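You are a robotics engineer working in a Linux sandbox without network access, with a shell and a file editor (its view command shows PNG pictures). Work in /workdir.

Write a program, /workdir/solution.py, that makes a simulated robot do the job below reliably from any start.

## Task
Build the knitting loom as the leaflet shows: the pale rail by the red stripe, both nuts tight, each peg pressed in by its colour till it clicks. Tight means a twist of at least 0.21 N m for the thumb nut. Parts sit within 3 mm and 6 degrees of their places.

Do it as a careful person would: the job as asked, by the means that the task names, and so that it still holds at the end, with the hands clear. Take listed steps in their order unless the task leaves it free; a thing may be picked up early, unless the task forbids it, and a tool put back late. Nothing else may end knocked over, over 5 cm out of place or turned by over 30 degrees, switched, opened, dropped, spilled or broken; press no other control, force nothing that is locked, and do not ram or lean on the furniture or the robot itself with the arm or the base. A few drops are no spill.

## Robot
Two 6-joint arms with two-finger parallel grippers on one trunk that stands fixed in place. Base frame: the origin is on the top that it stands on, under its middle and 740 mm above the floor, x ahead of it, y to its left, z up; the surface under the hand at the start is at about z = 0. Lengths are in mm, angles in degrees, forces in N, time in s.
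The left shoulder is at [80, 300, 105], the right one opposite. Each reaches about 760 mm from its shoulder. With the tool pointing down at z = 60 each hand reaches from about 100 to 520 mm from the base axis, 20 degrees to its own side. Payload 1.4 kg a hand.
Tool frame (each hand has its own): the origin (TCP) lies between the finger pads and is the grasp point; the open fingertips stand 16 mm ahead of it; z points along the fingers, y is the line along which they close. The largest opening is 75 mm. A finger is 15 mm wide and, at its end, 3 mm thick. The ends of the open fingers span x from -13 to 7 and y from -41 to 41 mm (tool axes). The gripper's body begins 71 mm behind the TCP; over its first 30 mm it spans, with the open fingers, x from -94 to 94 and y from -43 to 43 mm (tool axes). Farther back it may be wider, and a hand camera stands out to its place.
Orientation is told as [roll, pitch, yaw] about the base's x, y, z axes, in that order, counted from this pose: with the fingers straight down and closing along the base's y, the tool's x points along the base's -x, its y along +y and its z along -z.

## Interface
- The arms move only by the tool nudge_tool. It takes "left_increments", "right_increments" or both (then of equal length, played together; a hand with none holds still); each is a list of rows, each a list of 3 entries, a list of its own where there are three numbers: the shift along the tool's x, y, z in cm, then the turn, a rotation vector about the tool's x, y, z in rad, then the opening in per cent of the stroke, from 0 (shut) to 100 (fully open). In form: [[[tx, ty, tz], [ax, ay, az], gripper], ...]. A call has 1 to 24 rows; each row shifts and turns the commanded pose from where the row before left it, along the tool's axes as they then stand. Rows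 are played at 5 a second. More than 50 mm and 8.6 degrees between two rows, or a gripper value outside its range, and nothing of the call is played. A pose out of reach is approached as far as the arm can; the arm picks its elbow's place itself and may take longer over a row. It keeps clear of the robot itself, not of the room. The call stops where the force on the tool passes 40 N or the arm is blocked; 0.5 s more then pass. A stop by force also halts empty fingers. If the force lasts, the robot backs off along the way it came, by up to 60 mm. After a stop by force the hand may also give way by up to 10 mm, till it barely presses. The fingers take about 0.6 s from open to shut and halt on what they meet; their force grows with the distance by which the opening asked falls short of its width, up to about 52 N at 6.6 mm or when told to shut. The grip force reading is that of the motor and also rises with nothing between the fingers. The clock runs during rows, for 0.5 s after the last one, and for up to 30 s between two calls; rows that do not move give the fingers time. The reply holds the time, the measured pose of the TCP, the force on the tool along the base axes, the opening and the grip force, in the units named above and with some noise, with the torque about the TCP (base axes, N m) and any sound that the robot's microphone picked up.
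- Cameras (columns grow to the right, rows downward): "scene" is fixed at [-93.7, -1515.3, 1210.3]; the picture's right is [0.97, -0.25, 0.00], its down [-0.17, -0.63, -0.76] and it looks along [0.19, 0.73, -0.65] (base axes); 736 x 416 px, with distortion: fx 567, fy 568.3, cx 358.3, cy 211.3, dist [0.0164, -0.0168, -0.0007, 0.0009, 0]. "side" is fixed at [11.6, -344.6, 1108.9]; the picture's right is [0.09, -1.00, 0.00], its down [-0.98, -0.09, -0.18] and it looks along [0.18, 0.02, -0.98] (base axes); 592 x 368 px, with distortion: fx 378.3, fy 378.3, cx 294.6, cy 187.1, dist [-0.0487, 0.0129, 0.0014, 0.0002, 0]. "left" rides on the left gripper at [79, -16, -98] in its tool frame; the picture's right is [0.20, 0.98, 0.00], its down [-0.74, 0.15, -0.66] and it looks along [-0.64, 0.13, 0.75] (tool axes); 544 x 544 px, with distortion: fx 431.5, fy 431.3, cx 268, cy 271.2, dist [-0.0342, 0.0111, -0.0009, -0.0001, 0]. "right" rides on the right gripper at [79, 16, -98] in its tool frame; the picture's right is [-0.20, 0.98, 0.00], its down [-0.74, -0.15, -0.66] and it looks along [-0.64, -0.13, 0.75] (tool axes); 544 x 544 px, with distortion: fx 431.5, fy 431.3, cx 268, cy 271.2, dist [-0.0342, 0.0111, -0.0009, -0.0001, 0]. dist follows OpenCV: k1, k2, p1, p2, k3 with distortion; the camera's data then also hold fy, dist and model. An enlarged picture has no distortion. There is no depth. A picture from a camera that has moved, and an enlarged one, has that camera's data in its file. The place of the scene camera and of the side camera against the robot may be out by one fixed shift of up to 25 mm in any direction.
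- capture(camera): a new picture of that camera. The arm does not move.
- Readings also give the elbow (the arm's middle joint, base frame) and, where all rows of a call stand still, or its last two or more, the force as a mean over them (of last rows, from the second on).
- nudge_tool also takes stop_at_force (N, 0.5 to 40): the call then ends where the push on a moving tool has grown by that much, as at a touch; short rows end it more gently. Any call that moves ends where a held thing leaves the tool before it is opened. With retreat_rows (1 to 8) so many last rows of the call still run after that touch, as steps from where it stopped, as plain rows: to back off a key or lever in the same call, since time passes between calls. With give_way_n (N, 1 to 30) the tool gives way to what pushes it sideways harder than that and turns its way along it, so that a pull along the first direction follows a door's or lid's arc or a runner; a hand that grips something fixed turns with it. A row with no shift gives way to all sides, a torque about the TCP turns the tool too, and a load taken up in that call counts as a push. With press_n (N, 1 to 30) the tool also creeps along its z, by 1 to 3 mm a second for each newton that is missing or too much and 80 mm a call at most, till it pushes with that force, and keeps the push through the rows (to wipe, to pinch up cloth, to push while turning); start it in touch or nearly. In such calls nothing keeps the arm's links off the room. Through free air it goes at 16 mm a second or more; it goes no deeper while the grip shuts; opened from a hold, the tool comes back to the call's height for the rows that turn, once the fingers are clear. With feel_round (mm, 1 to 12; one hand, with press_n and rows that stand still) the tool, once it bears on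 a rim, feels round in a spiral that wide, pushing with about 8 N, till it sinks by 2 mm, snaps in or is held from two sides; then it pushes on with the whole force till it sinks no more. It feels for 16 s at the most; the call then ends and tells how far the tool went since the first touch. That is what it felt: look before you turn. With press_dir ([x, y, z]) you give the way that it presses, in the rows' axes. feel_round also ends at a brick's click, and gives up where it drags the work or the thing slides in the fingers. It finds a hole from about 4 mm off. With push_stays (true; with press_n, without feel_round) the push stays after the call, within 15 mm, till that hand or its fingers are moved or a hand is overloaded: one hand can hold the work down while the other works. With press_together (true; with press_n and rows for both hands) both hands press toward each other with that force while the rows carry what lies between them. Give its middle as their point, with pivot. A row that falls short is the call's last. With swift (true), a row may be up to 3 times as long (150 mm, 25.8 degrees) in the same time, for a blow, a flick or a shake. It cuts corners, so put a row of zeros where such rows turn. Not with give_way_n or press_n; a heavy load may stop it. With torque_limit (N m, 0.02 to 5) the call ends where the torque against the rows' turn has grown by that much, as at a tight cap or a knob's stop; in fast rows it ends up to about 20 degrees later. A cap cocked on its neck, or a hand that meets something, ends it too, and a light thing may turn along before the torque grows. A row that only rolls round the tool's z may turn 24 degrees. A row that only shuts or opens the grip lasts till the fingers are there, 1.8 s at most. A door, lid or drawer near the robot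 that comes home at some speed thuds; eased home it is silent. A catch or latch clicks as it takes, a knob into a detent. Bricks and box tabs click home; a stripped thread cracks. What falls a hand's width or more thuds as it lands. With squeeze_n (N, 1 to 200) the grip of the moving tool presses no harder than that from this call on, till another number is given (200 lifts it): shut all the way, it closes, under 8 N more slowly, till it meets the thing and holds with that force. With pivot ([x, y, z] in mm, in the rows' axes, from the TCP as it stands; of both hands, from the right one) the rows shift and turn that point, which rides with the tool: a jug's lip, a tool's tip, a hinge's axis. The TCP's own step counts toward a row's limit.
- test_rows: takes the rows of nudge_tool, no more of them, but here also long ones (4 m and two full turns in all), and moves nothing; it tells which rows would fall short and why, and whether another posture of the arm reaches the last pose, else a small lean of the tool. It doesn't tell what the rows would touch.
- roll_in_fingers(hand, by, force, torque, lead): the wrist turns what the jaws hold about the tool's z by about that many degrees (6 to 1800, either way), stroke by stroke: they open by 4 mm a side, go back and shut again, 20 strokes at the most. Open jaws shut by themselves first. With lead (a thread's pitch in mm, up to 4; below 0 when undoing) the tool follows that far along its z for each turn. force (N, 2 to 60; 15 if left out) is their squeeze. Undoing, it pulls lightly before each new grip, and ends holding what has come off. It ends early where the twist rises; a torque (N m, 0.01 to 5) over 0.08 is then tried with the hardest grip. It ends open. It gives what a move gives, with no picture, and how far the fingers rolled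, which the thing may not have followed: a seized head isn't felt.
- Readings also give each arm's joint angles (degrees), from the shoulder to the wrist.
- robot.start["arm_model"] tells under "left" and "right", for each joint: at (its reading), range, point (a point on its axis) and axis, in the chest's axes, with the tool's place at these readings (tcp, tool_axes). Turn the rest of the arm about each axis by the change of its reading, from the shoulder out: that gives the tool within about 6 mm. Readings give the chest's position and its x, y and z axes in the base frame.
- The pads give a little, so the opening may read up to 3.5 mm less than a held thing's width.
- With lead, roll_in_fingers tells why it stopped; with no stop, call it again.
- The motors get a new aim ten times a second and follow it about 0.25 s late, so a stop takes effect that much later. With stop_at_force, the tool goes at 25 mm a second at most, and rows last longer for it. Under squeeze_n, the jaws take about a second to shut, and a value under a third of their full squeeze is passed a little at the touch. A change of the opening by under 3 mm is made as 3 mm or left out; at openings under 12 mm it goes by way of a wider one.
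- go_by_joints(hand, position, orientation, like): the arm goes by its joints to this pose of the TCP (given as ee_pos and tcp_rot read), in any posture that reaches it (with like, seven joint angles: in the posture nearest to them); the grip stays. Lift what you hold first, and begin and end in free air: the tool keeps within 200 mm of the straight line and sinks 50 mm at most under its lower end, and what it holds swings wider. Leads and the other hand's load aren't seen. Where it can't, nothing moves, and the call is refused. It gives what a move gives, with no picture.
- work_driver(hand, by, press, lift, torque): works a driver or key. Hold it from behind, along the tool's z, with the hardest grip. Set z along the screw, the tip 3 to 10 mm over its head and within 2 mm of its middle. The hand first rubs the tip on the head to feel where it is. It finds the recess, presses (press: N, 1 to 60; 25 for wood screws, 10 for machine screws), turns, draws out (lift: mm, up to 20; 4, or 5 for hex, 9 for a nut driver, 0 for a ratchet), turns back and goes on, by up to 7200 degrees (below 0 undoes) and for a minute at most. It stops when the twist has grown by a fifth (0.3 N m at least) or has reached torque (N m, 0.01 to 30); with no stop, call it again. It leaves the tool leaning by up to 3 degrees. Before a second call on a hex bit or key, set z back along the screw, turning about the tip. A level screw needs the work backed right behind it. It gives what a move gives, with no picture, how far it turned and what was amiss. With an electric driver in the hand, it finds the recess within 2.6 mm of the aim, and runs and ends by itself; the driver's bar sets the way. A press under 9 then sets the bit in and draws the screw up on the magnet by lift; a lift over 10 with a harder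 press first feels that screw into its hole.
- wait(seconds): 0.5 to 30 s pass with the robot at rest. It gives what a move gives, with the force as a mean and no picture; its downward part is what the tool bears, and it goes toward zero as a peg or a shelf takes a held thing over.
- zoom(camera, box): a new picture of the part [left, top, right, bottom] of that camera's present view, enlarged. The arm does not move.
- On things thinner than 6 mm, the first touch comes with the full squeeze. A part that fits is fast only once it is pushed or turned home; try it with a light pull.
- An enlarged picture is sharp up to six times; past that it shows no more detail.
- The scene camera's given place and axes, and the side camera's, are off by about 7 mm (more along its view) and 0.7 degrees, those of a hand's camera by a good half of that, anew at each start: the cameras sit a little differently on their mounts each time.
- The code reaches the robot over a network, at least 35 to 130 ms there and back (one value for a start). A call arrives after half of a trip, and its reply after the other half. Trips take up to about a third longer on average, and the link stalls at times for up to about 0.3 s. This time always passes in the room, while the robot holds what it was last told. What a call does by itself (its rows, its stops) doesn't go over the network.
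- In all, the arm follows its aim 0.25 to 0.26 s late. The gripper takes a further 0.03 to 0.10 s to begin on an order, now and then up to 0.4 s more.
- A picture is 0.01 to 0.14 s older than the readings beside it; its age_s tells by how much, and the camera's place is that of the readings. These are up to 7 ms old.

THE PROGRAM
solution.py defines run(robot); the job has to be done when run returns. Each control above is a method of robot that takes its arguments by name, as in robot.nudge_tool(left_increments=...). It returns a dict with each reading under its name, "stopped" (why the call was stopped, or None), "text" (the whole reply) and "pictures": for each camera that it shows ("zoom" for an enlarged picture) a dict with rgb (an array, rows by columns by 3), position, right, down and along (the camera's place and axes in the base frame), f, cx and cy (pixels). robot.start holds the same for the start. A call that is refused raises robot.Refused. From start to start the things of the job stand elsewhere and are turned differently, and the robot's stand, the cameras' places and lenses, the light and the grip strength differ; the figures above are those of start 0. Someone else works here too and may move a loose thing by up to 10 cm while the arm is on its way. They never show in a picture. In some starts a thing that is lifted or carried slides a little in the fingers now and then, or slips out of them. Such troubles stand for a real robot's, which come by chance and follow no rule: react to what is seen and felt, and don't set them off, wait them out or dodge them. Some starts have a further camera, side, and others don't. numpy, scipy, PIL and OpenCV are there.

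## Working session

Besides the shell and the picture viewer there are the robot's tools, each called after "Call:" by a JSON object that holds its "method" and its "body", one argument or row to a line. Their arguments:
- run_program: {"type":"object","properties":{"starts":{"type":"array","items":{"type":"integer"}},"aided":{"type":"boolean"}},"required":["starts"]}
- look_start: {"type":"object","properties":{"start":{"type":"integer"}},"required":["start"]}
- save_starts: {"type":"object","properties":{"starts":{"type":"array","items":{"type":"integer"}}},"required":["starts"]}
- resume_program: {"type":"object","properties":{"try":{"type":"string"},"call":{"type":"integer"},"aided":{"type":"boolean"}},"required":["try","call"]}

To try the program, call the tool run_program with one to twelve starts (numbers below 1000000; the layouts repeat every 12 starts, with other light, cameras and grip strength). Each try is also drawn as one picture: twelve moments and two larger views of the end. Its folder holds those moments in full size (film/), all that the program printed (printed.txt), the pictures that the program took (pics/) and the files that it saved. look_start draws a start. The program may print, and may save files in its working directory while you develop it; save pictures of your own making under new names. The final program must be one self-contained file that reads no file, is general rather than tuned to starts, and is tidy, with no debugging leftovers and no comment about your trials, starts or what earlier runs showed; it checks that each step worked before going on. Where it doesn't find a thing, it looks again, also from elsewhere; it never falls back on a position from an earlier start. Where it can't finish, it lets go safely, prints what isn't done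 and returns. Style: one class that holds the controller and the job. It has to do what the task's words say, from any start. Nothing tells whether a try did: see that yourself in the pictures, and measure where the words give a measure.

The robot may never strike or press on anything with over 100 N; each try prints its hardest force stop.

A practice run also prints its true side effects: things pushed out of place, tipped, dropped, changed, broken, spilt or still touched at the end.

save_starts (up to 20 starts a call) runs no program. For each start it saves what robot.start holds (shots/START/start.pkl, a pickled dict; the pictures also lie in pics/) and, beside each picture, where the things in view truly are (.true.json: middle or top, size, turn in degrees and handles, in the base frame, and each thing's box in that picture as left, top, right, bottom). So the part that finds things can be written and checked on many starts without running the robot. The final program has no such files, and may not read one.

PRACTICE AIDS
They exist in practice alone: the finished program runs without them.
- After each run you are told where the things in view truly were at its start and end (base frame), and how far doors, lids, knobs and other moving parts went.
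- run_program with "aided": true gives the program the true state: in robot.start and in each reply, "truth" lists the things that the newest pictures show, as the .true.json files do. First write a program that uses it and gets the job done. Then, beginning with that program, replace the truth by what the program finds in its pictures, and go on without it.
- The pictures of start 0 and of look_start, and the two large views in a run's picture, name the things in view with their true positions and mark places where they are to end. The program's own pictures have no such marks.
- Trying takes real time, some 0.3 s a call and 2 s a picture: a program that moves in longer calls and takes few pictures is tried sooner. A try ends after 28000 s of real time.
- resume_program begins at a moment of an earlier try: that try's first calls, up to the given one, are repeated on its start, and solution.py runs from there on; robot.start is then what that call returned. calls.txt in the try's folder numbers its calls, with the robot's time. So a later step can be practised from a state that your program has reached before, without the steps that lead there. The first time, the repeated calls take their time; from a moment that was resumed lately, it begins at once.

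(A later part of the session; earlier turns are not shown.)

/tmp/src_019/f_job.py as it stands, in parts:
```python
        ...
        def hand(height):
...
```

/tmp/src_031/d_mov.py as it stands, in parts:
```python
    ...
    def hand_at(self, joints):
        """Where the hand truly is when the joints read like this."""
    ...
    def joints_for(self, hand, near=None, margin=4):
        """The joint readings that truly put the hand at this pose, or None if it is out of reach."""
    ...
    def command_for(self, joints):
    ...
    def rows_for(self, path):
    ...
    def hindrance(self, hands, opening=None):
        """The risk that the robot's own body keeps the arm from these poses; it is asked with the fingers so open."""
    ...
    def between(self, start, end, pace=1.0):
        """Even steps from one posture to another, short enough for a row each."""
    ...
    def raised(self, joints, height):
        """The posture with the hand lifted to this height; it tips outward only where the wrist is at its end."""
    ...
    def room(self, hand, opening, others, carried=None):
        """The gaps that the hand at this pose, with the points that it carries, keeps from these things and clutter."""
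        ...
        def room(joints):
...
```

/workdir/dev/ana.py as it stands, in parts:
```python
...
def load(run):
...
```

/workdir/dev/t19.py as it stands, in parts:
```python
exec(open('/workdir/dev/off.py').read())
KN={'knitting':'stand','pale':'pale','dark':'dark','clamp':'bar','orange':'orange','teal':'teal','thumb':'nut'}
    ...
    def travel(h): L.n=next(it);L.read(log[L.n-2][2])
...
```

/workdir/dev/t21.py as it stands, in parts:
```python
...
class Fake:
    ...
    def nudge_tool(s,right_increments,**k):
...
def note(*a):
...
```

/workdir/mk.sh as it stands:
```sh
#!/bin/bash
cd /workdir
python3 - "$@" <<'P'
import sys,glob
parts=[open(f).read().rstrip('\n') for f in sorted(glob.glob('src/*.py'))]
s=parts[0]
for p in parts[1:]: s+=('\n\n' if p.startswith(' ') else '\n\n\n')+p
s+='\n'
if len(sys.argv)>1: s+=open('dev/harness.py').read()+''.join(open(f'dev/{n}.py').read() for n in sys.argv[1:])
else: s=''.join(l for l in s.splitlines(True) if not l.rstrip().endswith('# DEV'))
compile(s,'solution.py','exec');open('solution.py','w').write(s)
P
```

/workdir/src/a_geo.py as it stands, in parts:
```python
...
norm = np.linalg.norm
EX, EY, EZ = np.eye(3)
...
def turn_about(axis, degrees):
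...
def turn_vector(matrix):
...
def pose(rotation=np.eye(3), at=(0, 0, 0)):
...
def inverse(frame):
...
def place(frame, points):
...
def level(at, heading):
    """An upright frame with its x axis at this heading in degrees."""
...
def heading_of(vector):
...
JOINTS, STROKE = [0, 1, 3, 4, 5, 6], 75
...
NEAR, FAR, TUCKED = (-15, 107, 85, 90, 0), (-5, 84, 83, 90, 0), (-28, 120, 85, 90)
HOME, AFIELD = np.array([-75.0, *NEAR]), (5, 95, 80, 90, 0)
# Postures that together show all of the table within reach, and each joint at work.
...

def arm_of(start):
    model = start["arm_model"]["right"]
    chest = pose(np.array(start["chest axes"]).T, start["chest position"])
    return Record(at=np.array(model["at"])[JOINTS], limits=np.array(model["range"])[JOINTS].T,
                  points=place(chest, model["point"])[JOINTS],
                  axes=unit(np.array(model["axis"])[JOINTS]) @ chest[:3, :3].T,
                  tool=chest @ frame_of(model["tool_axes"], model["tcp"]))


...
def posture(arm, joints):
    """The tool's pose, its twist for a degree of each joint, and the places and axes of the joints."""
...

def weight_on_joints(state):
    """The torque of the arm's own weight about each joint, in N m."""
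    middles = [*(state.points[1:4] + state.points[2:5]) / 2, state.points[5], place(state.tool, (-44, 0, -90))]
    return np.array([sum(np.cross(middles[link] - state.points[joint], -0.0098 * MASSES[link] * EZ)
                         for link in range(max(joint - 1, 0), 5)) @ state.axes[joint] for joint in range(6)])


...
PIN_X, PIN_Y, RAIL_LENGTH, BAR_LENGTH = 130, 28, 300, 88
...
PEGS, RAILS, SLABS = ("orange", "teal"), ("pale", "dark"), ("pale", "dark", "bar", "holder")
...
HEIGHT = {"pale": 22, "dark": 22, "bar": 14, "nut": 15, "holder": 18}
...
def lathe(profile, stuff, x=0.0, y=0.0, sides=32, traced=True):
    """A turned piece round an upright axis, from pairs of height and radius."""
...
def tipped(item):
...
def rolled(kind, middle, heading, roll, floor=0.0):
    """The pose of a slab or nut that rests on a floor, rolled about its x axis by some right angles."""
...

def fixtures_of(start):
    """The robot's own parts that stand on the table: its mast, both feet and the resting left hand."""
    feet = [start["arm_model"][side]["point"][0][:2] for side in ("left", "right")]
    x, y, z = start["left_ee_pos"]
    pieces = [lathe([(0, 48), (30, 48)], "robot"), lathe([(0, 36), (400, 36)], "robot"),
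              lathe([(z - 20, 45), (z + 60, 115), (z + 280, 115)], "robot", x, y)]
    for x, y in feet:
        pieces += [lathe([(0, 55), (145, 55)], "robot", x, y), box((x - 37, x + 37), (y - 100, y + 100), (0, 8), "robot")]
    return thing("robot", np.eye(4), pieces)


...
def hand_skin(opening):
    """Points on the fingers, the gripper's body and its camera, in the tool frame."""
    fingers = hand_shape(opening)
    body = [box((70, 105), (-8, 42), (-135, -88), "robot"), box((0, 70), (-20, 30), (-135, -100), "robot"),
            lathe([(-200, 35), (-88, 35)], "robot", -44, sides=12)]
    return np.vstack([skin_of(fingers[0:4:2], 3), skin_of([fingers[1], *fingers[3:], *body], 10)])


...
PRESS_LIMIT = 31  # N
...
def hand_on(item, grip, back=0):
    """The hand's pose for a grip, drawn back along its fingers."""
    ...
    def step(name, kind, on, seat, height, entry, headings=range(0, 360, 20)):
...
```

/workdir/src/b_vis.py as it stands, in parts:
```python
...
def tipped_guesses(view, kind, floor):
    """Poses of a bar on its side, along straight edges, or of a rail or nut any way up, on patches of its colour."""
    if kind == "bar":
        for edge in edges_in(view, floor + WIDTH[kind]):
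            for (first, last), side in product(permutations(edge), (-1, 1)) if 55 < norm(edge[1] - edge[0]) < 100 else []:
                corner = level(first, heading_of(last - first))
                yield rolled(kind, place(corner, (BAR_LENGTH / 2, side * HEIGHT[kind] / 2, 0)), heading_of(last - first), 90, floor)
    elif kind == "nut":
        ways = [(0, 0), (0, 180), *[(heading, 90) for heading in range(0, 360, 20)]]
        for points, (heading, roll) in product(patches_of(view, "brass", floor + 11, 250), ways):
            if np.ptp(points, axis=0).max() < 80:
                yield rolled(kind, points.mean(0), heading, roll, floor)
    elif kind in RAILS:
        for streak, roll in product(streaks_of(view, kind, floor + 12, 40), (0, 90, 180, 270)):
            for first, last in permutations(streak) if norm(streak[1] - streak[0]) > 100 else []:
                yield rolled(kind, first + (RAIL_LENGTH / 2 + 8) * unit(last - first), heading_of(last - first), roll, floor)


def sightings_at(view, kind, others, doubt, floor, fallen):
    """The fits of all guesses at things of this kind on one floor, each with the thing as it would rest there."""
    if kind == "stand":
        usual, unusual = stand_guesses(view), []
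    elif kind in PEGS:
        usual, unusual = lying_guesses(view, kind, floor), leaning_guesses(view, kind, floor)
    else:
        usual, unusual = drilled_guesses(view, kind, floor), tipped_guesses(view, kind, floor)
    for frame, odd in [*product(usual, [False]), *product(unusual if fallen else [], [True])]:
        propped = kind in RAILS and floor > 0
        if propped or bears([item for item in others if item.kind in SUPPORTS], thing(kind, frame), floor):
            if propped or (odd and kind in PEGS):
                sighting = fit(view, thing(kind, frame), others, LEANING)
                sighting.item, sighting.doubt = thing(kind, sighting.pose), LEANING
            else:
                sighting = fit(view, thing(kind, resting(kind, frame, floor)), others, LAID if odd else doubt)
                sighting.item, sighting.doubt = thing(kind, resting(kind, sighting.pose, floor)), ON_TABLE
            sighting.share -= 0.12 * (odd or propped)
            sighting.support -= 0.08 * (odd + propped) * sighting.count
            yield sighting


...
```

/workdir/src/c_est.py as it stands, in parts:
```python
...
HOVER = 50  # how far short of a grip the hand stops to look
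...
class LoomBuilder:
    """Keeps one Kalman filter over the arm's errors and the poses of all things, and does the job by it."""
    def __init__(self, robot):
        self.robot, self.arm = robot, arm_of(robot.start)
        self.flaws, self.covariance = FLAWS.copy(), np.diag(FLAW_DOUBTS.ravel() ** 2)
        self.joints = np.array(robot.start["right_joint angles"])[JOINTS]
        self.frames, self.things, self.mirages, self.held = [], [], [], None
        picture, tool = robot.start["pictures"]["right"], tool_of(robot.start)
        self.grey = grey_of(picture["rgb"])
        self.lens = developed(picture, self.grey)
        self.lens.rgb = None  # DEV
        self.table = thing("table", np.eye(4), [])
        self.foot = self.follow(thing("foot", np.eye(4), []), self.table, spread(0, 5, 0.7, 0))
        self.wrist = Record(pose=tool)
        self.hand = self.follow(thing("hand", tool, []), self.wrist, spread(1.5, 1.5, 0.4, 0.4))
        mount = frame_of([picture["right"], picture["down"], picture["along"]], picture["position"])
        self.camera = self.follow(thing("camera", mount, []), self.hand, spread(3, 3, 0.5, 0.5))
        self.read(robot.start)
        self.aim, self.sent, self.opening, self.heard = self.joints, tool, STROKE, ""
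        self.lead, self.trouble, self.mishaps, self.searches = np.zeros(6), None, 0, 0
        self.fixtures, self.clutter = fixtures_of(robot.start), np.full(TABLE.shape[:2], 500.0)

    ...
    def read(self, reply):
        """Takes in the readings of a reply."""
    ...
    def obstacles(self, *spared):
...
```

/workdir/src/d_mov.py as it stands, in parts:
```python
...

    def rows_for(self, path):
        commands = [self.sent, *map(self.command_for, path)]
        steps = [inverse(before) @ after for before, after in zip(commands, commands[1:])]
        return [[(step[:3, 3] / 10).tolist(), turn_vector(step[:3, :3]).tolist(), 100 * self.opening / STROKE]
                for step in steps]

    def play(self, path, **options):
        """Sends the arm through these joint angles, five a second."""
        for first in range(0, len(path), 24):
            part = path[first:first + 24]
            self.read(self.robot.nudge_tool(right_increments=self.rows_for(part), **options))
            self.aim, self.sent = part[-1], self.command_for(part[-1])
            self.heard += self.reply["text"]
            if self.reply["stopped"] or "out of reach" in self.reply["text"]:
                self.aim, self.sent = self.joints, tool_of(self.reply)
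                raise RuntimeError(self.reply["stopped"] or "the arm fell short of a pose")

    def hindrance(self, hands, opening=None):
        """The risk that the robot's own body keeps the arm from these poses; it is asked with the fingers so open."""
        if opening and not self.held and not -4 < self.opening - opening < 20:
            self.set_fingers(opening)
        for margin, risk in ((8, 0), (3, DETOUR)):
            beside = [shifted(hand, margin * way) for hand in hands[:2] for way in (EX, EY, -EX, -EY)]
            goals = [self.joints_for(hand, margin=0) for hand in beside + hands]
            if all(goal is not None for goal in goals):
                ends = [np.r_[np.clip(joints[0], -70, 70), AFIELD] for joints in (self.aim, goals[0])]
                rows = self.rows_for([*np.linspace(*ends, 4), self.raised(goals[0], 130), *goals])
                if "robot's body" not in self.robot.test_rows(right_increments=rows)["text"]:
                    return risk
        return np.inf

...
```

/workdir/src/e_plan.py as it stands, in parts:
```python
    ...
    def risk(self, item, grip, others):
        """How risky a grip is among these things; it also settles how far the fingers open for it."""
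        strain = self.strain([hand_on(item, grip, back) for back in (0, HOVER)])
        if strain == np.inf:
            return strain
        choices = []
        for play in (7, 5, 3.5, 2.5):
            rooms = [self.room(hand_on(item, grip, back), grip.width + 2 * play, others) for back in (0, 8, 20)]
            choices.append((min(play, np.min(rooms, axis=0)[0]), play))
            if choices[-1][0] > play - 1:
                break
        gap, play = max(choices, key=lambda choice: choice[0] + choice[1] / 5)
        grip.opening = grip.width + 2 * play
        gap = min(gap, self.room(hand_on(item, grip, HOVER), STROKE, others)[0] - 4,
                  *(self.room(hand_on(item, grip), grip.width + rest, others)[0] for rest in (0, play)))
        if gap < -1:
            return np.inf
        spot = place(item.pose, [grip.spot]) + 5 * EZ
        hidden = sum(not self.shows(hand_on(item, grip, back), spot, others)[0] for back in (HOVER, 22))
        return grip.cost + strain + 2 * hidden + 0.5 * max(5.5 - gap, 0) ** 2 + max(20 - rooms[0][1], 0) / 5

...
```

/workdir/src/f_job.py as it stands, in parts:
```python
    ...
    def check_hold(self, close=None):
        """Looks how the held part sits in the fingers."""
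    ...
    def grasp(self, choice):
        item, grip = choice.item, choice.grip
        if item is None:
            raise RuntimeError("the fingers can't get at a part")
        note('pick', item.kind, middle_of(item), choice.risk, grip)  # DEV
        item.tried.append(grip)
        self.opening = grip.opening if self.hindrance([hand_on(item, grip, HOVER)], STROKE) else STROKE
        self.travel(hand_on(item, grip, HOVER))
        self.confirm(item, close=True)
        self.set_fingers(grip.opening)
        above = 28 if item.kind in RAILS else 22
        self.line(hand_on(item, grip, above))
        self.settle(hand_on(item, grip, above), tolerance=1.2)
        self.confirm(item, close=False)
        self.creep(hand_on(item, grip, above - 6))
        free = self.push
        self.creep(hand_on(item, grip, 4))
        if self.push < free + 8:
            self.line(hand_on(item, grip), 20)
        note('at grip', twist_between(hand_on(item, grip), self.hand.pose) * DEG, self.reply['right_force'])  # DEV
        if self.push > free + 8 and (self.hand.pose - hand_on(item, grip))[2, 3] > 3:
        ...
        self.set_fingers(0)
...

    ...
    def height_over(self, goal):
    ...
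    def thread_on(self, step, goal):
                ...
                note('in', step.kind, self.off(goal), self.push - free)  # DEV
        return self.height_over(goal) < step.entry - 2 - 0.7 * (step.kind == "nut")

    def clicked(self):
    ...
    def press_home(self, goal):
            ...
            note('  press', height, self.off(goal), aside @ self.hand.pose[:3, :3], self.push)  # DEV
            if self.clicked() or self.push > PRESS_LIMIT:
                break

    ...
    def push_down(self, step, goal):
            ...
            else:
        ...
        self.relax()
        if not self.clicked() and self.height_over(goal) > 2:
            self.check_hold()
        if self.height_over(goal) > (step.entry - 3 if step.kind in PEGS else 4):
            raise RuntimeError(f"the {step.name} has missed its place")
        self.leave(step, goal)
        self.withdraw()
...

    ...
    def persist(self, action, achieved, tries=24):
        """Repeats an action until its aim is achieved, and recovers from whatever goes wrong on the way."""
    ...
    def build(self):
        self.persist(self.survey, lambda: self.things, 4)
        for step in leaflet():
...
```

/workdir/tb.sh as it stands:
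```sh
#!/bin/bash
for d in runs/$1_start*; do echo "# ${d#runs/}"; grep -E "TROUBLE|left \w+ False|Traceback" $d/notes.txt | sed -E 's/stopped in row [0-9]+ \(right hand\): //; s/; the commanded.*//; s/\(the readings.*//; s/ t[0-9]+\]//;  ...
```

```bash
cd /workdir && cat > /tmp/p10.py <<'E'
import sys; sys.path.insert(0,'/workdir/dev'); from ed import sub
sub('a_geo',
'''def arm_of(start):
    model = start["arm_model"]["right"]''','''def arm_of(start, side):
    model = start["arm_model"][side]''',
'''HOME, AFIELD = np.array([-75.0, *NEAR]), (5, 95, 80, 90, 0)''','''HOME, AFIELD, FOLDED = np.array([-75.0, *NEAR]), (5, 95, 80, 90, 0), (0, -22, 48, 80, 90, 0)''',
'''def weight_on_joints(''','''def rows_through(tools, opening):
    """The rows of nudge_tool that lead from the first of these poses through the others."""
    steps = [inverse(before) @ after for before, after in zip(tools, tools[1:])]
    return [[(step[:3, 3] / 10).tolist(), turn_vector(step[:3, :3]).tolist(), 100 * opening / STROKE] for step in steps]


def weight_on_joints(''',
('def fixtures_of','    for x, y in feet'),
'''def fixtures_of(start):
    """The robot's own parts that stand on the table: its mast and both feet."""
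    feet = [start["arm_model"][side]["point"][0][:2] for side in ("left", "right")]
    pieces = [lathe([(0, 48), (30, 48)], "robot"), lathe([(0, 36), (400, 36)], "robot")]
''',
'''lathe([(-200, 35), (-88, 35)], "robot", -44, sides=12)''','''lathe([(-220, 48), (-130, 48), (-88, 35)], "robot", -44, sides=16)''')
sub('b_vis',
'''            for (first, last), side in product(permutations(edge), (-1, 1)) if 55 < norm(edge[1] - edge[0]) < 100 else []:
                corner = level(first, heading_of(last - first))
                yield rolled(kind, place(corner, (BAR_LENGTH / 2, side * HEIGHT[kind] / 2, 0)), heading_of(last - first), 90, floor)
''','''            if 55 < norm(edge[1] - edge[0]) < 100 and norm(edge[0] - view.camera[:3, 3]) < 560:
                for (first, last), side in product(permutations(edge), (-1, 1)):
                    heading, inward = heading_of(last - first), (BAR_LENGTH / 2, side * HEIGHT[kind] / 2, 0)
                    yield rolled(kind, place(level(first, heading), inward), heading, 90, floor)
''',
'''            sighting.share -= 0.12 * (odd or propped)''','''            sighting.share -= (0.2 if kind == "bar" else 0.12) * (odd or propped)''')
sub('c_est','arm_of(robot.start)','arm_of(robot.start, "right")')
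sub('d_mov',
('    def rows_for','    def play'),
'''    def rows_for(self, path):
        return rows_through([self.sent, *map(self.command_for, path)], self.opening)

    def left_joints(self):
        return np.array(self.reply["left_joint angles"])[JOINTS]

    def make_way(self):
        """Folds the left arm up, out of the right one's way."""
        arm = arm_of(self.robot.start, "left")
        tools = [posture(arm, joints).tool for joints in np.linspace(self.left_joints(), FOLDED, 25)]
        self.read(self.robot.nudge_tool(left_increments=rows_through(tools, STROKE)))

''',
'''"""The risk that the robot's own body keeps the arm''','''"""The risk that the robot itself keeps the arm''',
'''if "robot's body" not in self''','''if "would meet" not in self''')
sub('e_plan','''+ max(20 - rooms[0][1], 0) / 5''','''+ max(25 - rooms[0][1], 0) ** 2 / 60''')
sub('f_job',
'''        self.opening = grip.opening if self.hindrance([hand_on(item, grip, HOVER)], STROKE) else STROKE
        self.travel(hand_on(item, grip, HOVER))
''','''        hover = hand_on(item, grip, HOVER)
        roomy = all(self.room(hand, STROKE, [])[1] > 20 for hand in (self.hand.pose, hover))
        self.opening = STROKE if roomy and not self.hindrance([hover], STROKE) else grip.opening
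        self.travel(hover)
''',
'''        return self.height_over(goal) < step.entry - 2 - 0.7 * (step.kind == "nut")
''','''        on_rim = step.kind in PEGS and self.push > free + 8
        return self.height_over(goal) < step.entry - 2 - 0.7 * (step.kind == "nut") and not on_rim
''',
'''            if self.clicked() or self.push > PRESS_LIMIT:
''','''            if self.clicked() or norm(astray) > 4 or self.push > PRESS_LIMIT - 14 * (self.height_over(goal) > 6):
''',
'''        if not self.clicked() and self.height_over(goal) > 2:
            self.check_hold()
        if self.height_over(goal) > (step.entry - 3 if step.kind in PEGS else 4):
            raise RuntimeError(f"the {step.name} has missed its place")
''','''        if not self.clicked() and (step.kind in PEGS or self.height_over(goal) > 2):
            self.check_hold()
            *aside, height = (item.pose - goal.parent.pose @ goal.local)[:3, 3]
            if height > (step.entry - 4 if step.kind in PEGS else 4) or norm(aside) > 3:
                raise RuntimeError(f"the {step.name} has missed its place")
''',
'''        self.persist(self.survey,''','''        self.persist(self.make_way, lambda: norm(self.left_joints() - FOLDED) < 20, 2)
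        self.persist(self.survey,''')
E
python3 /tmp/p10.py; python3 - <<'E'
import pickle,glob,re,collections
c=collections.Counter()
for f in glob.glob('/workdir/runs/03*/log.pkl'):
    for k,a,r in pickle.load(open(f,'rb')):
        if k=='test_rows': c[re.sub(r'[\d.]+(, \d+)*','N',r['text'])[:150]]+=1
for k,v in c.most_common(): print(v,k)
E
cat dev/t19.py dev/t21.py
```

```text
3682 every row is in reach
472 right hand would fall short: row N (row N: the arm would meet the robot's body; short by N mm and N degrees; no clear posture reaches the last pose fr
69 right hand would fall short: row N (row N: the arm would meet the robot's body; short by N mm and N degrees; another posture of the arm reaches the la
23 right hand would fall short: row N (row N: the arm would meet the other arm; short by N mm and N degrees; another posture of the arm reaches the last 
15 right hand would fall short: row N (row N: joint N at its end (N is at the shoulder); short by N mm and N degrees; another posture of the arm reaches 
4 right hand would fall short: row N (row N: the arm would meet the other arm; short by N mm and N degrees; no clear posture reaches the last pose from 
exec(open('/workdir/dev/off.py').read())
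KN={'knitting':'stand','pale':'pale','dark':'dark','clamp':'bar','orange':'orange','teal':'teal','thumb':'nut'}
def resurvey(run):
    log=loadlog(run);S=state(run,0);L=S;L.robot=None;it=iter(range(2,49,2))
    def travel(h): L.n=next(it);L.read(log[L.n-2][2])
    L.travel=travel;L.picture=lambda: viewat(L,log,L.n,False);L.survey();del L.travel,L.picture;L.aim=L.joints
    T={}
    for n,k,r in log[:48]:
        for t in r.get('truth') or []:
            k=KN.get(t['name'].split()[0])
            if k and not any(a==k and norm(np.subtract(b,t['centre']))<5 for a,b in T): T[k,tuple(t['centre'])]=t
    return L,T
if sys.argv[0].endswith('t19.py'):
  for run in sys.argv[1:]:
    tw=[];note=lambda *a:a[0]=='TWIN' and tw.append((a[1],round(float(a[3]),2),round(float(a[5]),2)))
    L,T=resurvey(run);D=[np.array(c) for k,c in T if k=='stand'][0]-L.all_of('stand')[0].pose[:3,3];out=[]
    for k,c in T:
        d=min([(middle_of(t)+D-c)[:2] for t in L.all_of(k)]+[np.array([99,99])],key=norm)
        if norm(d)>10: out.append((k,c[:2],d.round().tolist()))
    print(run[-3:],len(L.things),out,tw,flush=True);pickle.dump({k:v for k,v in L.__dict__.items() if k!='hindrance'},open(f'/tmp/off/S{run[-3:]}.pk','wb'))
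# dry run of the job code against a fake robot (no vision)
exec(open('/workdir/dev/off.py').read())
import builtins
class Fake:
    class Refused(Exception): pass
    def __init__(s,L): s.L=L;s.cmd=L.sent.copy();s.n=0;s.w=75;s.turn=0;s.snapped=set()
    def test_rows(s,**k): return {'text':'ok'}
    def nudge_tool(s,right_increments,**k):
        L=s.L;s.n+=1;text=''
        assert 1<=len(right_increments)<=24
        for t,a,g in right_increments:
            f=3 if k.get('swift') else 1
            assert norm(t)<=5*f and norm(a)<=0.15*f+1e-3,(t,a)
            assert 0<=g<=100
            s.cmd=s.cmd@pose(turn(a),10*np.array(t))
        tip=place(L.hand.pose,EZ*GRIP_DEPTH);near=L.held or min([t for t in L.things if t.kind not in('stand','holder')],key=lambda t:norm(middle_of(t)-tip)-20*(t.kind in PEGS))
        if g>0: s.w=g*.75
        elif not L.held: s.w=(near.tried[-1].width if near.tried else 29.5)-.8
        tq=0.08
        if near.kind=='nut' and near.seat and g==0 and near.local[2,3]<70.1: tq=0.5
        if L.held and L.held.kind in PEGS and 40<L.held.pose[2,3]<45 and L.held.pose[2,2]>.99 and id(L.held) not in s.snapped and any('press_home'==f.name for f in _tb.extract_stack()): text='snap';s.snapped.add(id(L.held))
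        q=joints_at(L.arm,s.cmd,L.aim)
        return {'right_ee_pos':s.cmd[:3,3],'right_tcp_rot':Rotation.from_matrix(s.cmd[:3,:3]@DOWN).as_euler('xyz',degrees=True),'right_joint angles':np.insert(q,2,0),'right_width':s.w,'right_force':[0,0,0],'right_torque':[0,0,tq],'text':text,'stopped':None}
def look(self,kinds=(),close=None):
    for t in self.things: t.seen=True
LoomBuilder.look=look;LoomBuilder.survey=lambda s:None;LoomBuilder.snap=lambda s:None
def note(*a):
    if a[0] in('TROUBLE','put down') or (a[0]=='pick' and a[3]>6): print('  ',*a[:4])
for s in sys.argv[1:]:
    L=state(s,48);del L.hindrance;L.robot=Fake(L);L.trouble=None;L.mishaps=0;t0=time.time();L.build();print(s,L.robot.n,round(time.time()-t0))
```

```bash
cd /workdir && python3 - <<'E'
import sys; sys.path.insert(0,'/workdir/dev'); from ed import sub
sub('/workdir/dev/t21.py',"LoomBuilder.look=look;","LoomBuilder.left_joints=lambda s:np.array(FOLDED);LoomBuilder.look=look;")
E
(python3 dev/t19.py 031_start168 031_start171 031_start172 031_start175 031_start176 031_start179 > /tmp/a.txt 2>&1 &) ; python3 dev/t21.py 031_start170 031_start178 031_start169 031_start174 2>&1 | tail -30; sleep 20; cat /tmp/a.txt
cat > dev/drop3.py <<'E'
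def main(robot):
    L = LoomBuilder(robot); dice = np.random.default_rng(int(abs(robot.start['right_ee_pos'][2]) * 10) + int(robot.start['left_ee_pos'][2] * 1000))
    play0, pick0, armed = LoomBuilder.play, LoomBuilder.pick, [False]; was = []
    def pick(self, choice):
        if choice.item is not None and choice.item.kind == 'bar': was.append(tipped(choice.item))
        pick0(self, choice)
        armed[0] = choice.item.kind == 'bar' and not any(was) and len(was) < 6
    def play(self, path, **k):
        if not (armed[0] and self.held): return play0(self, path, **k)
        armed[0] = False; n = min(int(dice.integers(1, 7)), len(path) - 2); part = path[:n + 2]
        if len(was) > 2:
            part = self.between(self.aim, self.raised(self.aim, 90))
            for s in dice.permutation([-1, 1]):
                j = self.joints_for(self.hand_at(part[-1]) @ pose(turn_about(EX, 50 * s)), part[-1])
                if j is not None and self.room(self.hand_at(j), 40, self.obstacles()).min() > 15: part += self.between(part[-1], j, .6) + [j] * 3; break
            n = len(part) - 2
        rows = self.rows_for(part)
        for r in rows[n:]: r[2] = min(100, (self.width + 20) / .75)
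        self.read(robot.nudge_tool(right_increments=rows)); self.aim, self.sent = part[-1], self.command_for(part[-1])
        play0(self, [self.aim] * 3); note('DROP', self.held.kind, n, self.hand.pose[:3, 3])
        raise RuntimeError('test drop ' + self.held.kind)
    LoomBuilder.play, LoomBuilder.pick = play, pick
    d0 = LoomBuilder.done; LoomBuilder.done = lambda s, step: step.kind in ('nut', *PEGS) or d0(s, step)
    p0 = LoomBuilder.persist; LoomBuilder.persist = lambda s, a, b, tries=40: p0(s, a, lambda: b() or s.searches > 1, tries) and s.searches <= 1
    L.build()
E
./mk.sh drop3
```

```text
The loom is built.
031_start170 637 72
   put down [292.87  47.01  19.17]
   put down [133.14 111.21  21.57]
   put down [188.42  93.38  20.79]
   put down [ 349.02 -510.01   18.13]
   pick teal [ 337.42 -609.95    6.84] 6.345641479749392
   pick teal [ 311.04 -401.42    6.8 ] 7.218573114677628
   put down [ 334.13 -422.29   17.06]
   put down [ 163.76 -507.92   17.03]
The loom is built.
031_start178 751 140
   pick bar [ 98.94 -39.37   7.  ] 6.406361478663502
   put down [104.52 -55.9   17.79]
   put down [339.62  10.39  21.56]
   put down [188.55  93.68  20.85]
   put down [ 422.15 -436.37   17.27]
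   put down [ 387.19 -513.62   17.04]
   pick orange [ 338.7  -478.05    6.87] 6.050612459693328
   put down [ 365.43 -490.85   17.07]
The loom is built.
031_start169 700 38
   put down [ 167.26 -704.05   17.37]
   put down [ 134.31 -589.96   17.57]
   put down [ 172.53 -512.55   17.04]
   pick teal [ 351.01 -749.57    6.85] 7.627722987617512
   put down [ 163.13 -702.21   18.45]
   put down [ 395.16 -548.85   18.13]
The loom is built.
031_start174 737 55
168 18 [] []
171 18 [] []
172 18 [] []
175 18 [] []
176 18 [] []
179 18 [] []
```

Call:
{"method": "run_program", "body": {
  "starts": [180,181,182,183,184,185],
  "aided": true
}}

```text
start 180: the program ran to its end; ended at 611 s after 465 calls; force stops 0; side effects: none; picture: runs/032_start180/film.png
truly, at the start (base frame, mm): knitting loom stand middle [275.0, -252.0, 41.0], turned -93.0 degrees; pale rail middle [386.0, -237.0, 11.0], turned -91.0 degrees; dark rail middle [469.0, -269.0, 11.0], turned -85.0 degrees; clamp bar middle [167.0, -125.0, 7.0], turned -14.0 degrees; clamp bar middle [462.0, -21.0, 7.0], turned -128.0 degrees; orange loom peg middle [243.0, -466.0, 34.0], turned 90.0 degrees; teal loom peg middle [358.0, -522.0, 7.0], turned 126.0 degrees; orange loom peg middle [243.0, -508.0, 34.0], turned 90.0 degrees; teal loom peg middle [383.0, -604.0, 7.0], turned 90.0 degrees; orange loom peg middle [177.0, -615.0, 7.0], turned -78.0 degrees; teal loom peg middle [89.0, -442.0, 7.0], turned -14.0 degrees; orange loom peg middle [386.0, -459.0, 7.0], turned -137.0 degrees; teal loom peg middle [288.0, -634.0, 34.0], turned 90.0 degrees; orange loom peg middle [288.0, -550.0, 34.0], turned 90.0 degrees; teal loom peg middle [243.0, -592.0, 34.0], turned 90.0 degrees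; thumb nut middle [62.0, 85.0, 8.0], turned 148.0 degrees
truly, at the end (base frame, mm): knitting loom stand middle [275.0, -252.0, 41.0], turned -93.0 degrees; pale rail middle [247.0, -251.0, 45.0], turned -93.0 degrees; dark rail middle [302.0, -254.0, 45.0], turned 87.0 degrees; clamp bar middle [281.0, -122.0, 63.0], turned -93.0 degrees; clamp bar middle [267.0, -381.0, 63.0], turned 87.0 degrees; orange loom peg middle [243.0, -466.0, 34.0], turned 90.0 degrees; teal loom peg middle [358.0, -522.0, 7.0], turned 126.0 degrees; orange loom peg middle [243.0, -508.0, 34.0], turned 90.0 degrees; teal loom peg middle [383.0, -604.0, 7.0], turned 90.0 degrees; orange loom peg middle [177.0, -615.0, 7.0], turned -78.0 degrees; teal loom peg middle [89.0, -442.0, 7.0], turned -14.0 degrees; orange loom peg middle [386.0, -459.0, 7.0], turned -137.0 degrees; teal loom peg middle [288.0, -634.0, 34.0], turned 90.0 degrees; orange loom peg middle [288.0, -550.0, 34.0], turned 90.0 degrees; teal loom peg middle [243.0, -592.0, 34.0], turned 90.0 degrees; thumb nut middle [62.0, 85.0, 8.0], turned 148.0 degrees
The loom is built.

start 181: the program ran to its end; ended at 477 s after 371 calls; force stops 0; side effects: none; picture: runs/032_start181/film.png
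truly, at the start (base frame, mm): knitting loom stand middle [243.0, -218.0, 41.0], turned -102.0 degrees; pale rail middle [412.0, -198.0, 11.0], turned -89.0 degrees; dark rail middle [466.0, -298.0, 11.0], turned 88.0 degrees; clamp bar middle [85.0, -39.0, 7.0], turned -2.0 degrees; clamp bar middle [261.0, 16.0, 7.0], turned 84.0 degrees; orange loom peg middle [324.0, -420.0, 7.0], turned -180.0 degrees; teal loom peg middle [386.0, -513.0, 7.0], turned 4.0 degrees; orange loom peg middle [243.0, -508.0, 34.0], turned 90.0 degrees; teal loom peg middle [433.0, -566.0, 7.0], turned -81.0 degrees; orange loom peg middle [112.0, -631.0, 7.0], turned -77.0 degrees; teal loom peg middle [243.0, -550.0, 34.0], turned 90.0 degrees; orange loom peg middle [327.0, -476.0, 7.0], turned 84.0 degrees; teal loom peg middle [366.0, -576.0, 7.0], turned -65.0 degrees; orange loom peg middle [288.0, -550.0, 34.0], turned 90.0 degrees; teal loom peg middle [243.0, -592.0, 34.0], turned 90.0 degrees; thumb nut middle [249.0, 236.0, 8.0], turned 77.0 degrees
truly, at the end (base frame, mm): knitting loom stand middle [243.0, -218.0, 41.0], turned -102.0 degrees; pale rail middle [215.0, -213.0, 45.0], turned -102.0 degrees; dark rail middle [270.0, -223.0, 45.0], turned 78.0 degrees; clamp bar middle [215.0, -345.0, 63.0], turned -102.0 degrees; clamp bar middle [269.0, -90.0, 63.0], turned 78.0 degrees; orange loom peg middle [324.0, -420.0, 7.0], turned -180.0 degrees; teal loom peg middle [386.0, -513.0, 7.0], turned 4.0 degrees; orange loom peg middle [243.0, -508.0, 34.0], turned 90.0 degrees; teal loom peg middle [433.0, -566.0, 7.0], turned -81.0 degrees; orange loom peg middle [112.0, -631.0, 7.0], turned -77.0 degrees; teal loom peg middle [243.0, -550.0, 34.0], turned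 90.0 degrees; orange loom peg middle [327.0, -476.0, 7.0], turned 84.0 degrees; teal loom peg middle [366.0, -576.0, 7.0], turned -65.0 degrees; orange loom peg middle [288.0, -550.0, 34.0], turned 90.0 degrees; teal loom peg middle [243.0, -592.0, 34.0], turned 90.0 degrees; thumb nut middle [249.0, 236.0, 8.0], turned 77.0 degrees
The loom is built.

start 182: the program ran to its end; ended at 493 s after 391 calls; force stops 0; side effects: none; picture: runs/032_start182/film.png
truly, at the start (base frame, mm): knitting loom stand middle [280.0, -250.0, 41.0], turned -90.0 degrees; pale rail middle [380.0, -236.0, 11.0], turned -94.0 degrees; dark rail middle [441.0, -377.0, 11.0], turned -89.0 degrees; clamp bar middle [349.0, 47.0, 7.0], turned -11.0 degrees; clamp bar middle [141.0, -136.0, 7.0], turned -122.0 degrees; orange loom peg middle [146.0, -444.0, 7.0], turned 9.0 degrees; teal loom peg middle [288.0, -508.0, 34.0], turned 90.0 degrees; orange loom peg middle [243.0, -508.0, 34.0], turned 90.0 degrees; teal loom peg middle [288.0, -592.0, 34.0], turned 90.0 degrees; orange loom peg middle [131.0, -643.0, 7.0], turned -46.0 degrees; teal loom peg middle [95.0, -503.0, 7.0], turned -103.0 degrees; orange loom peg middle [338.0, -479.0, 7.0], turned -139.0 degrees; teal loom peg middle [288.0, -634.0, 34.0], turned 90.0 degrees; orange loom peg middle [288.0, -550.0, 34.0], turned 90.0 degrees; teal loom peg middle [186.0, -547.0, 7.0], turned 85.0 degrees; thumb nut middle [285.0, 22.0, 8.0], turned -54.0 degrees
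truly, at the end (base frame, mm): knitting loom stand middle [280.0, -250.0, 41.0], turned -90.0 degrees; pale rail middle [252.0, -251.0, 45.0], turned -90.0 degrees; dark rail middle [309.0, -250.0, 45.0], turned 90.0 degrees; clamp bar middle [279.0, -380.0, 63.0], turned -90.0 degrees; clamp bar middle [279.0, -121.0, 63.0], turned -90.0 degrees; orange loom peg middle [146.0, -444.0, 7.0], turned 9.0 degrees; teal loom peg middle [288.0, -508.0, 34.0], turned 90.0 degrees; orange loom peg middle [243.0, -508.0, 34.0], turned 90.0 degrees; teal loom peg middle [288.0, -592.0, 34.0], turned 90.0 degrees; orange loom peg middle [131.0, -643.0, 7.0], turned -46.0 degrees; teal loom peg middle [95.0, -503.0, 7.0], turned -103.0 degrees; orange loom peg middle [338.0, -479.0, 7.0], turned -139.0 degrees; teal loom peg middle [288.0, -634.0, 34.0], turned 90.0 degrees; orange loom peg middle [288.0, -550.0, 34.0], turned 90.0 degrees; teal loom peg middle [186.0, -547.0, 7.0], turned 85.0 degrees; thumb nut middle [285.0, 22.0, 8.0], turned -54.0 degrees
The loom is built.

start 183: the program ran to its end; ended at 452 s after 394 calls; force stops 0; side effects: none; picture: runs/032_start183/film.png
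truly, at the start (base frame, mm): knitting loom stand middle [265.0, -253.0, 41.0], turned -89.0 degrees; pale rail middle [379.0, -322.0, 11.0], turned -92.0 degrees; dark rail middle [468.0, -142.0, 11.0], turned -95.0 degrees; clamp bar middle [401.0, -12.0, 7.0], turned 176.0 degrees; clamp bar middle [140.0, -76.0, 7.0], turned 57.0 degrees; orange loom peg middle [165.0, -389.0, 7.0], turned 78.0 degrees; teal loom peg middle [288.0, -508.0, 34.0], turned 90.0 degrees; orange loom peg middle [70.0, -432.0, 7.0], turned -34.0 degrees; teal loom peg middle [385.0, -538.0, 7.0], turned 30.0 degrees; orange loom peg middle [133.0, -735.0, 7.0], turned -95.0 degrees; teal loom peg middle [152.0, -530.0, 7.0], turned 131.0 degrees; orange loom peg middle [288.0, -466.0, 34.0], turned 90.0 degrees; teal loom peg middle [431.0, -602.0, 7.0], turned 127.0 degrees; orange loom peg middle [288.0, -550.0, 34.0], turned 90.0 degrees; teal loom peg middle [243.0, -592.0, 34.0], turned 90.0 degrees; thumb nut middle [244.0, 74.0, 8.0], turned 126.0 degrees
truly, at the end (base frame, mm): knitting loom stand middle [265.0, -253.0, 41.0], turned -89.0 degrees; pale rail middle [237.0, -254.0, 45.0], turned 91.0 degrees; dark rail middle [293.0, -252.0, 45.0], turned 91.0 degrees; clamp bar middle [267.0, -382.0, 63.0], turned 91.0 degrees; clamp bar middle [263.0, -123.0, 63.0], turned 91.0 degrees; orange loom peg middle [165.0, -389.0, 7.0], turned 78.0 degrees; teal loom peg middle [288.0, -508.0, 34.0], turned 90.0 degrees; orange loom peg middle [70.0, -432.0, 7.0], turned -34.0 degrees; teal loom peg middle [385.0, -538.0, 7.0], turned 30.0 degrees; orange loom peg middle [133.0, -735.0, 7.0], turned -95.0 degrees; teal loom peg middle [152.0, -530.0, 7.0], turned 131.0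 degrees; orange loom peg middle [288.0, -466.0, 34.0], turned 90.0 degrees; teal loom peg middle [431.0, -602.0, 7.0], turned 127.0 degrees; orange loom peg middle [288.0, -550.0, 34.0], turned 90.0 degrees; teal loom peg middle [243.0, -592.0, 34.0], turned 90.0 degrees; thumb nut middle [244.0, 74.0, 8.0], turned 126.0 degrees
The loom is built.

start 184: the program ran to its end; ended at 518 s after 429 calls; force stops 0; side effects: none; picture: runs/032_start184/film.png
truly, at the start (base frame, mm): knitting loom stand middle [280.0, -235.0, 41.0], turned -91.0 degrees; pale rail middle [390.0, -250.0, 11.0], turned -90.0 degrees; dark rail middle [446.0, -237.0, 11.0], turned -93.0 degrees; clamp bar middle [283.0, 21.0, 7.0], turned -72.0 degrees; clamp bar middle [111.0, -102.0, 7.0], turned 21.0 degrees; orange loom peg middle [131.0, -389.0, 7.0], turned 178.0 degrees; teal loom peg middle [420.0, -463.0, 7.0], turned -57.0 degrees; orange loom peg middle [149.0, -479.0, 7.0], turned 164.0 degrees; teal loom peg middle [282.0, -577.0, 34.0], turned 89.0 degrees; orange loom peg middle [130.0, -711.0, 7.0], turned 164.0 degrees; teal loom peg middle [238.0, -534.0, 34.0], turned 89.0 degrees; orange loom peg middle [337.0, -437.0, 7.0], turned -89.0 degrees; teal loom peg middle [339.0, -696.0, 7.0], turned -159.0 degrees; orange loom peg middle [283.0, -535.0, 34.0], turned 89.0 degrees; teal loom peg middle [155.0, -609.0, 7.0], turned 83.0 degrees; thumb nut middle [149.0, 85.0, 8.0], turned -37.0 degrees
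truly, at the end (base frame, mm): knitting loom stand middle [280.0, -235.0, 41.0], turned -91.0 degrees; pale rail middle [252.0, -235.0, 45.0], turned -91.0 degrees; dark rail middle [308.0, -235.0, 45.0], turned -91.0 degrees; clamp bar middle [277.0, -364.0, 63.0], turned -91.0 degrees; clamp bar middle [282.0, -105.0, 63.0], turned -91.0 degrees; orange loom peg middle [131.0, -389.0, 7.0], turned 178.0 degrees; teal loom peg middle [420.0, -463.0, 7.0], turned -57.0 degrees; orange loom peg middle [149.0, -479.0, 7.0], turned 164.0 degrees; teal loom peg middle [282.0, -577.0, 34.0], turned 89.0 degrees; orange loom peg middle [130.0, -711.0, 7.0], turned 164.0 degrees; teal loom peg middle [238.0, -534.0, 34.0], turned 89.0 degrees; orange loom peg middle [337.0, -437.0, 7.0], turned -89.0 degrees; teal loom peg middle [339.0, -696.0, 7.0], turned -159.0 degrees; orange loom peg middle [283.0, -535.0, 34.0], turned 89.0 degrees; teal loom peg middle [155.0, -609.0, 7.0], turned 83.0 degrees; thumb nut middle [149.0, 85.0, 8.0], turned -37.0 degrees
The loom is built.

start 185: the program ran to its end; ended at 434 s after 322 calls; force stops 0; side effects: none; picture: runs/032_start185/film.png
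truly, at the start (base frame, mm): knitting loom stand middle [271.0, -258.0, 41.0], turned -90.0 degrees; pale rail middle [381.0, -245.0, 11.0], turned -93.0 degrees; dark rail middle [453.0, -258.0, 11.0], turned 99.0 degrees; clamp bar middle [476.0, -2.0, 7.0], turned -67.0 degrees; clamp bar middle [216.0, -27.0, 7.0], turned -102.0 degrees; orange loom peg middle [243.0, -466.0, 34.0], turned 90.0 degrees; teal loom peg middle [345.0, -521.0, 7.0], turned 53.0 degrees; orange loom peg middle [80.0, -502.0, 7.0], turned -90.0 degrees; teal loom peg middle [288.0, -592.0, 34.0], turned 90.0 degrees; orange loom peg middle [169.0, -702.0, 7.0], turned 161.0 degrees; teal loom peg middle [143.0, -524.0, 7.0], turned 69.0 degrees; orange loom peg middle [402.0, -437.0, 7.0], turned 171.0 degrees; teal loom peg middle [301.0, -696.0, 7.0], turned 173.0 degrees; orange loom peg middle [288.0, -550.0, 34.0], turned 90.0 degrees; teal loom peg middle [163.0, -577.0, 7.0], turned 142.0 degrees; thumb nut middle [306.0, 103.0, 8.0], turned 128.0 degrees
truly, at the end (base frame, mm): knitting loom stand middle [271.0, -258.0, 41.0], turned -90.0 degrees; pale rail middle [242.0, -258.0, 45.0], turned -90.0 degrees; dark rail middle [298.0, -258.0, 45.0], turned -90.0 degrees; clamp bar middle [271.0, -387.0, 63.0], turned -90.0 degrees; clamp bar middle [270.0, -128.0, 63.0], turned -90.0 degrees; orange loom peg middle [243.0, -466.0, 34.0], turned 90.0 degrees; teal loom peg middle [345.0, -521.0, 7.0], turned 53.0 degrees; orange loom peg middle [80.0, -502.0, 7.0], turned -90.0 degrees; teal loom peg middle [288.0, -592.0, 34.0], turned 90.0 degrees; orange loom peg middle [169.0, -702.0, 7.0], turned 161.0 degrees; teal loom peg middle [143.0, -524.0, 7.0], turned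 69.0 degrees; orange loom peg middle [402.0, -437.0, 7.0], turned 171.0 degrees; teal loom peg middle [301.0, -696.0, 7.0], turned 173.0 degrees; orange loom peg middle [288.0, -550.0, 34.0], turned 90.0 degrees; teal loom peg middle [163.0, -577.0, 7.0], turned 142.0 degrees; thumb nut middle [306.0, 103.0, 8.0], turned 128.0 degrees
The loom is built.
```

```bash
cd /workdir && ./tb.sh 032 | cut -c1-330; for d in runs/032*; do echo $d $(grep -c "pick bar.*width=14" $d/notes.txt) $(grep -c DROP $d/notes.txt); grep -h -E "leant|out of reach|TWIN" $d/notes.txt | cut -c1-200; done; python3 - <<'E'
import pickle
log=pickle.load(open('/workdir/runs/032_start181/log.pkl','rb'))
print(log[0][2]['left_joint angles'],log[0][2]['left_ee_pos'],log[-1][2]['left_ee_pos'])
E
```

```text
# 032_start180
155 test drop bar x4; 282 a bar part has moved x1; 299 a bar part doesn't show from close by x2; 397 the arm was blocked (forearm on something outside) x1; 422 a bar part has moved x1
# 032_start181
133 a bar part has moved x1; 160 test drop bar x4
# 032_start182
158 test drop bar x5
# 032_start183
159 test drop bar x3
# 032_start184
170 test drop bar x5
# 032_start185
152 test drop bar x2
runs/032_start180 1 4
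[282 t390] TWIN bar 67 0.47 63 0.97 29 90
[386 t527] !! nudge_tool ['the right forearm leant on something, up to 5 N']
[387 t528] !! nudge_tool ['the right forearm leant on something, up to 6 N']
[394 t536] !! nudge_tool ['the right forearm leant on something, up to 23 N']
[395 t537] !! nudge_tool ['the right forearm leant on something, up to 44 N', 'hardest press of base, trunk or arm so far: 44 N']
[396 t538] !! nudge_tool ['the right forearm leant on something, up to 44 N', 'hardest press of base, trunk or arm so far: 44 N']
[397 t539] !! nudge_tool ['the right forearm leant on something, up to 47 N', 'hardest press of base, trunk or arm so far: 47 N', 'stopped in row 2 (right hand): the arm was blocked (forearm on someth
[398 t540] !! nudge_tool ['the right forearm leant on something, up to 16 N', 'hardest press of base, trunk or arm so far: 47 N']
[399 t541] !! nudge_tool ['the right forearm leant on something, up to 16 N', 'hardest press of base, trunk or arm so far: 47 N']
runs/032_start181 0 4
runs/032_start182 0 5
runs/032_start183 1 3
runs/032_start184 0 5
runs/032_start185 1 2
[-0.5, -21.9, 0.0, 48.0, 80.5, 88.8, -0.1] [253.4, 298.2, 485.4] [252.8, 299.7, 486.4]
```

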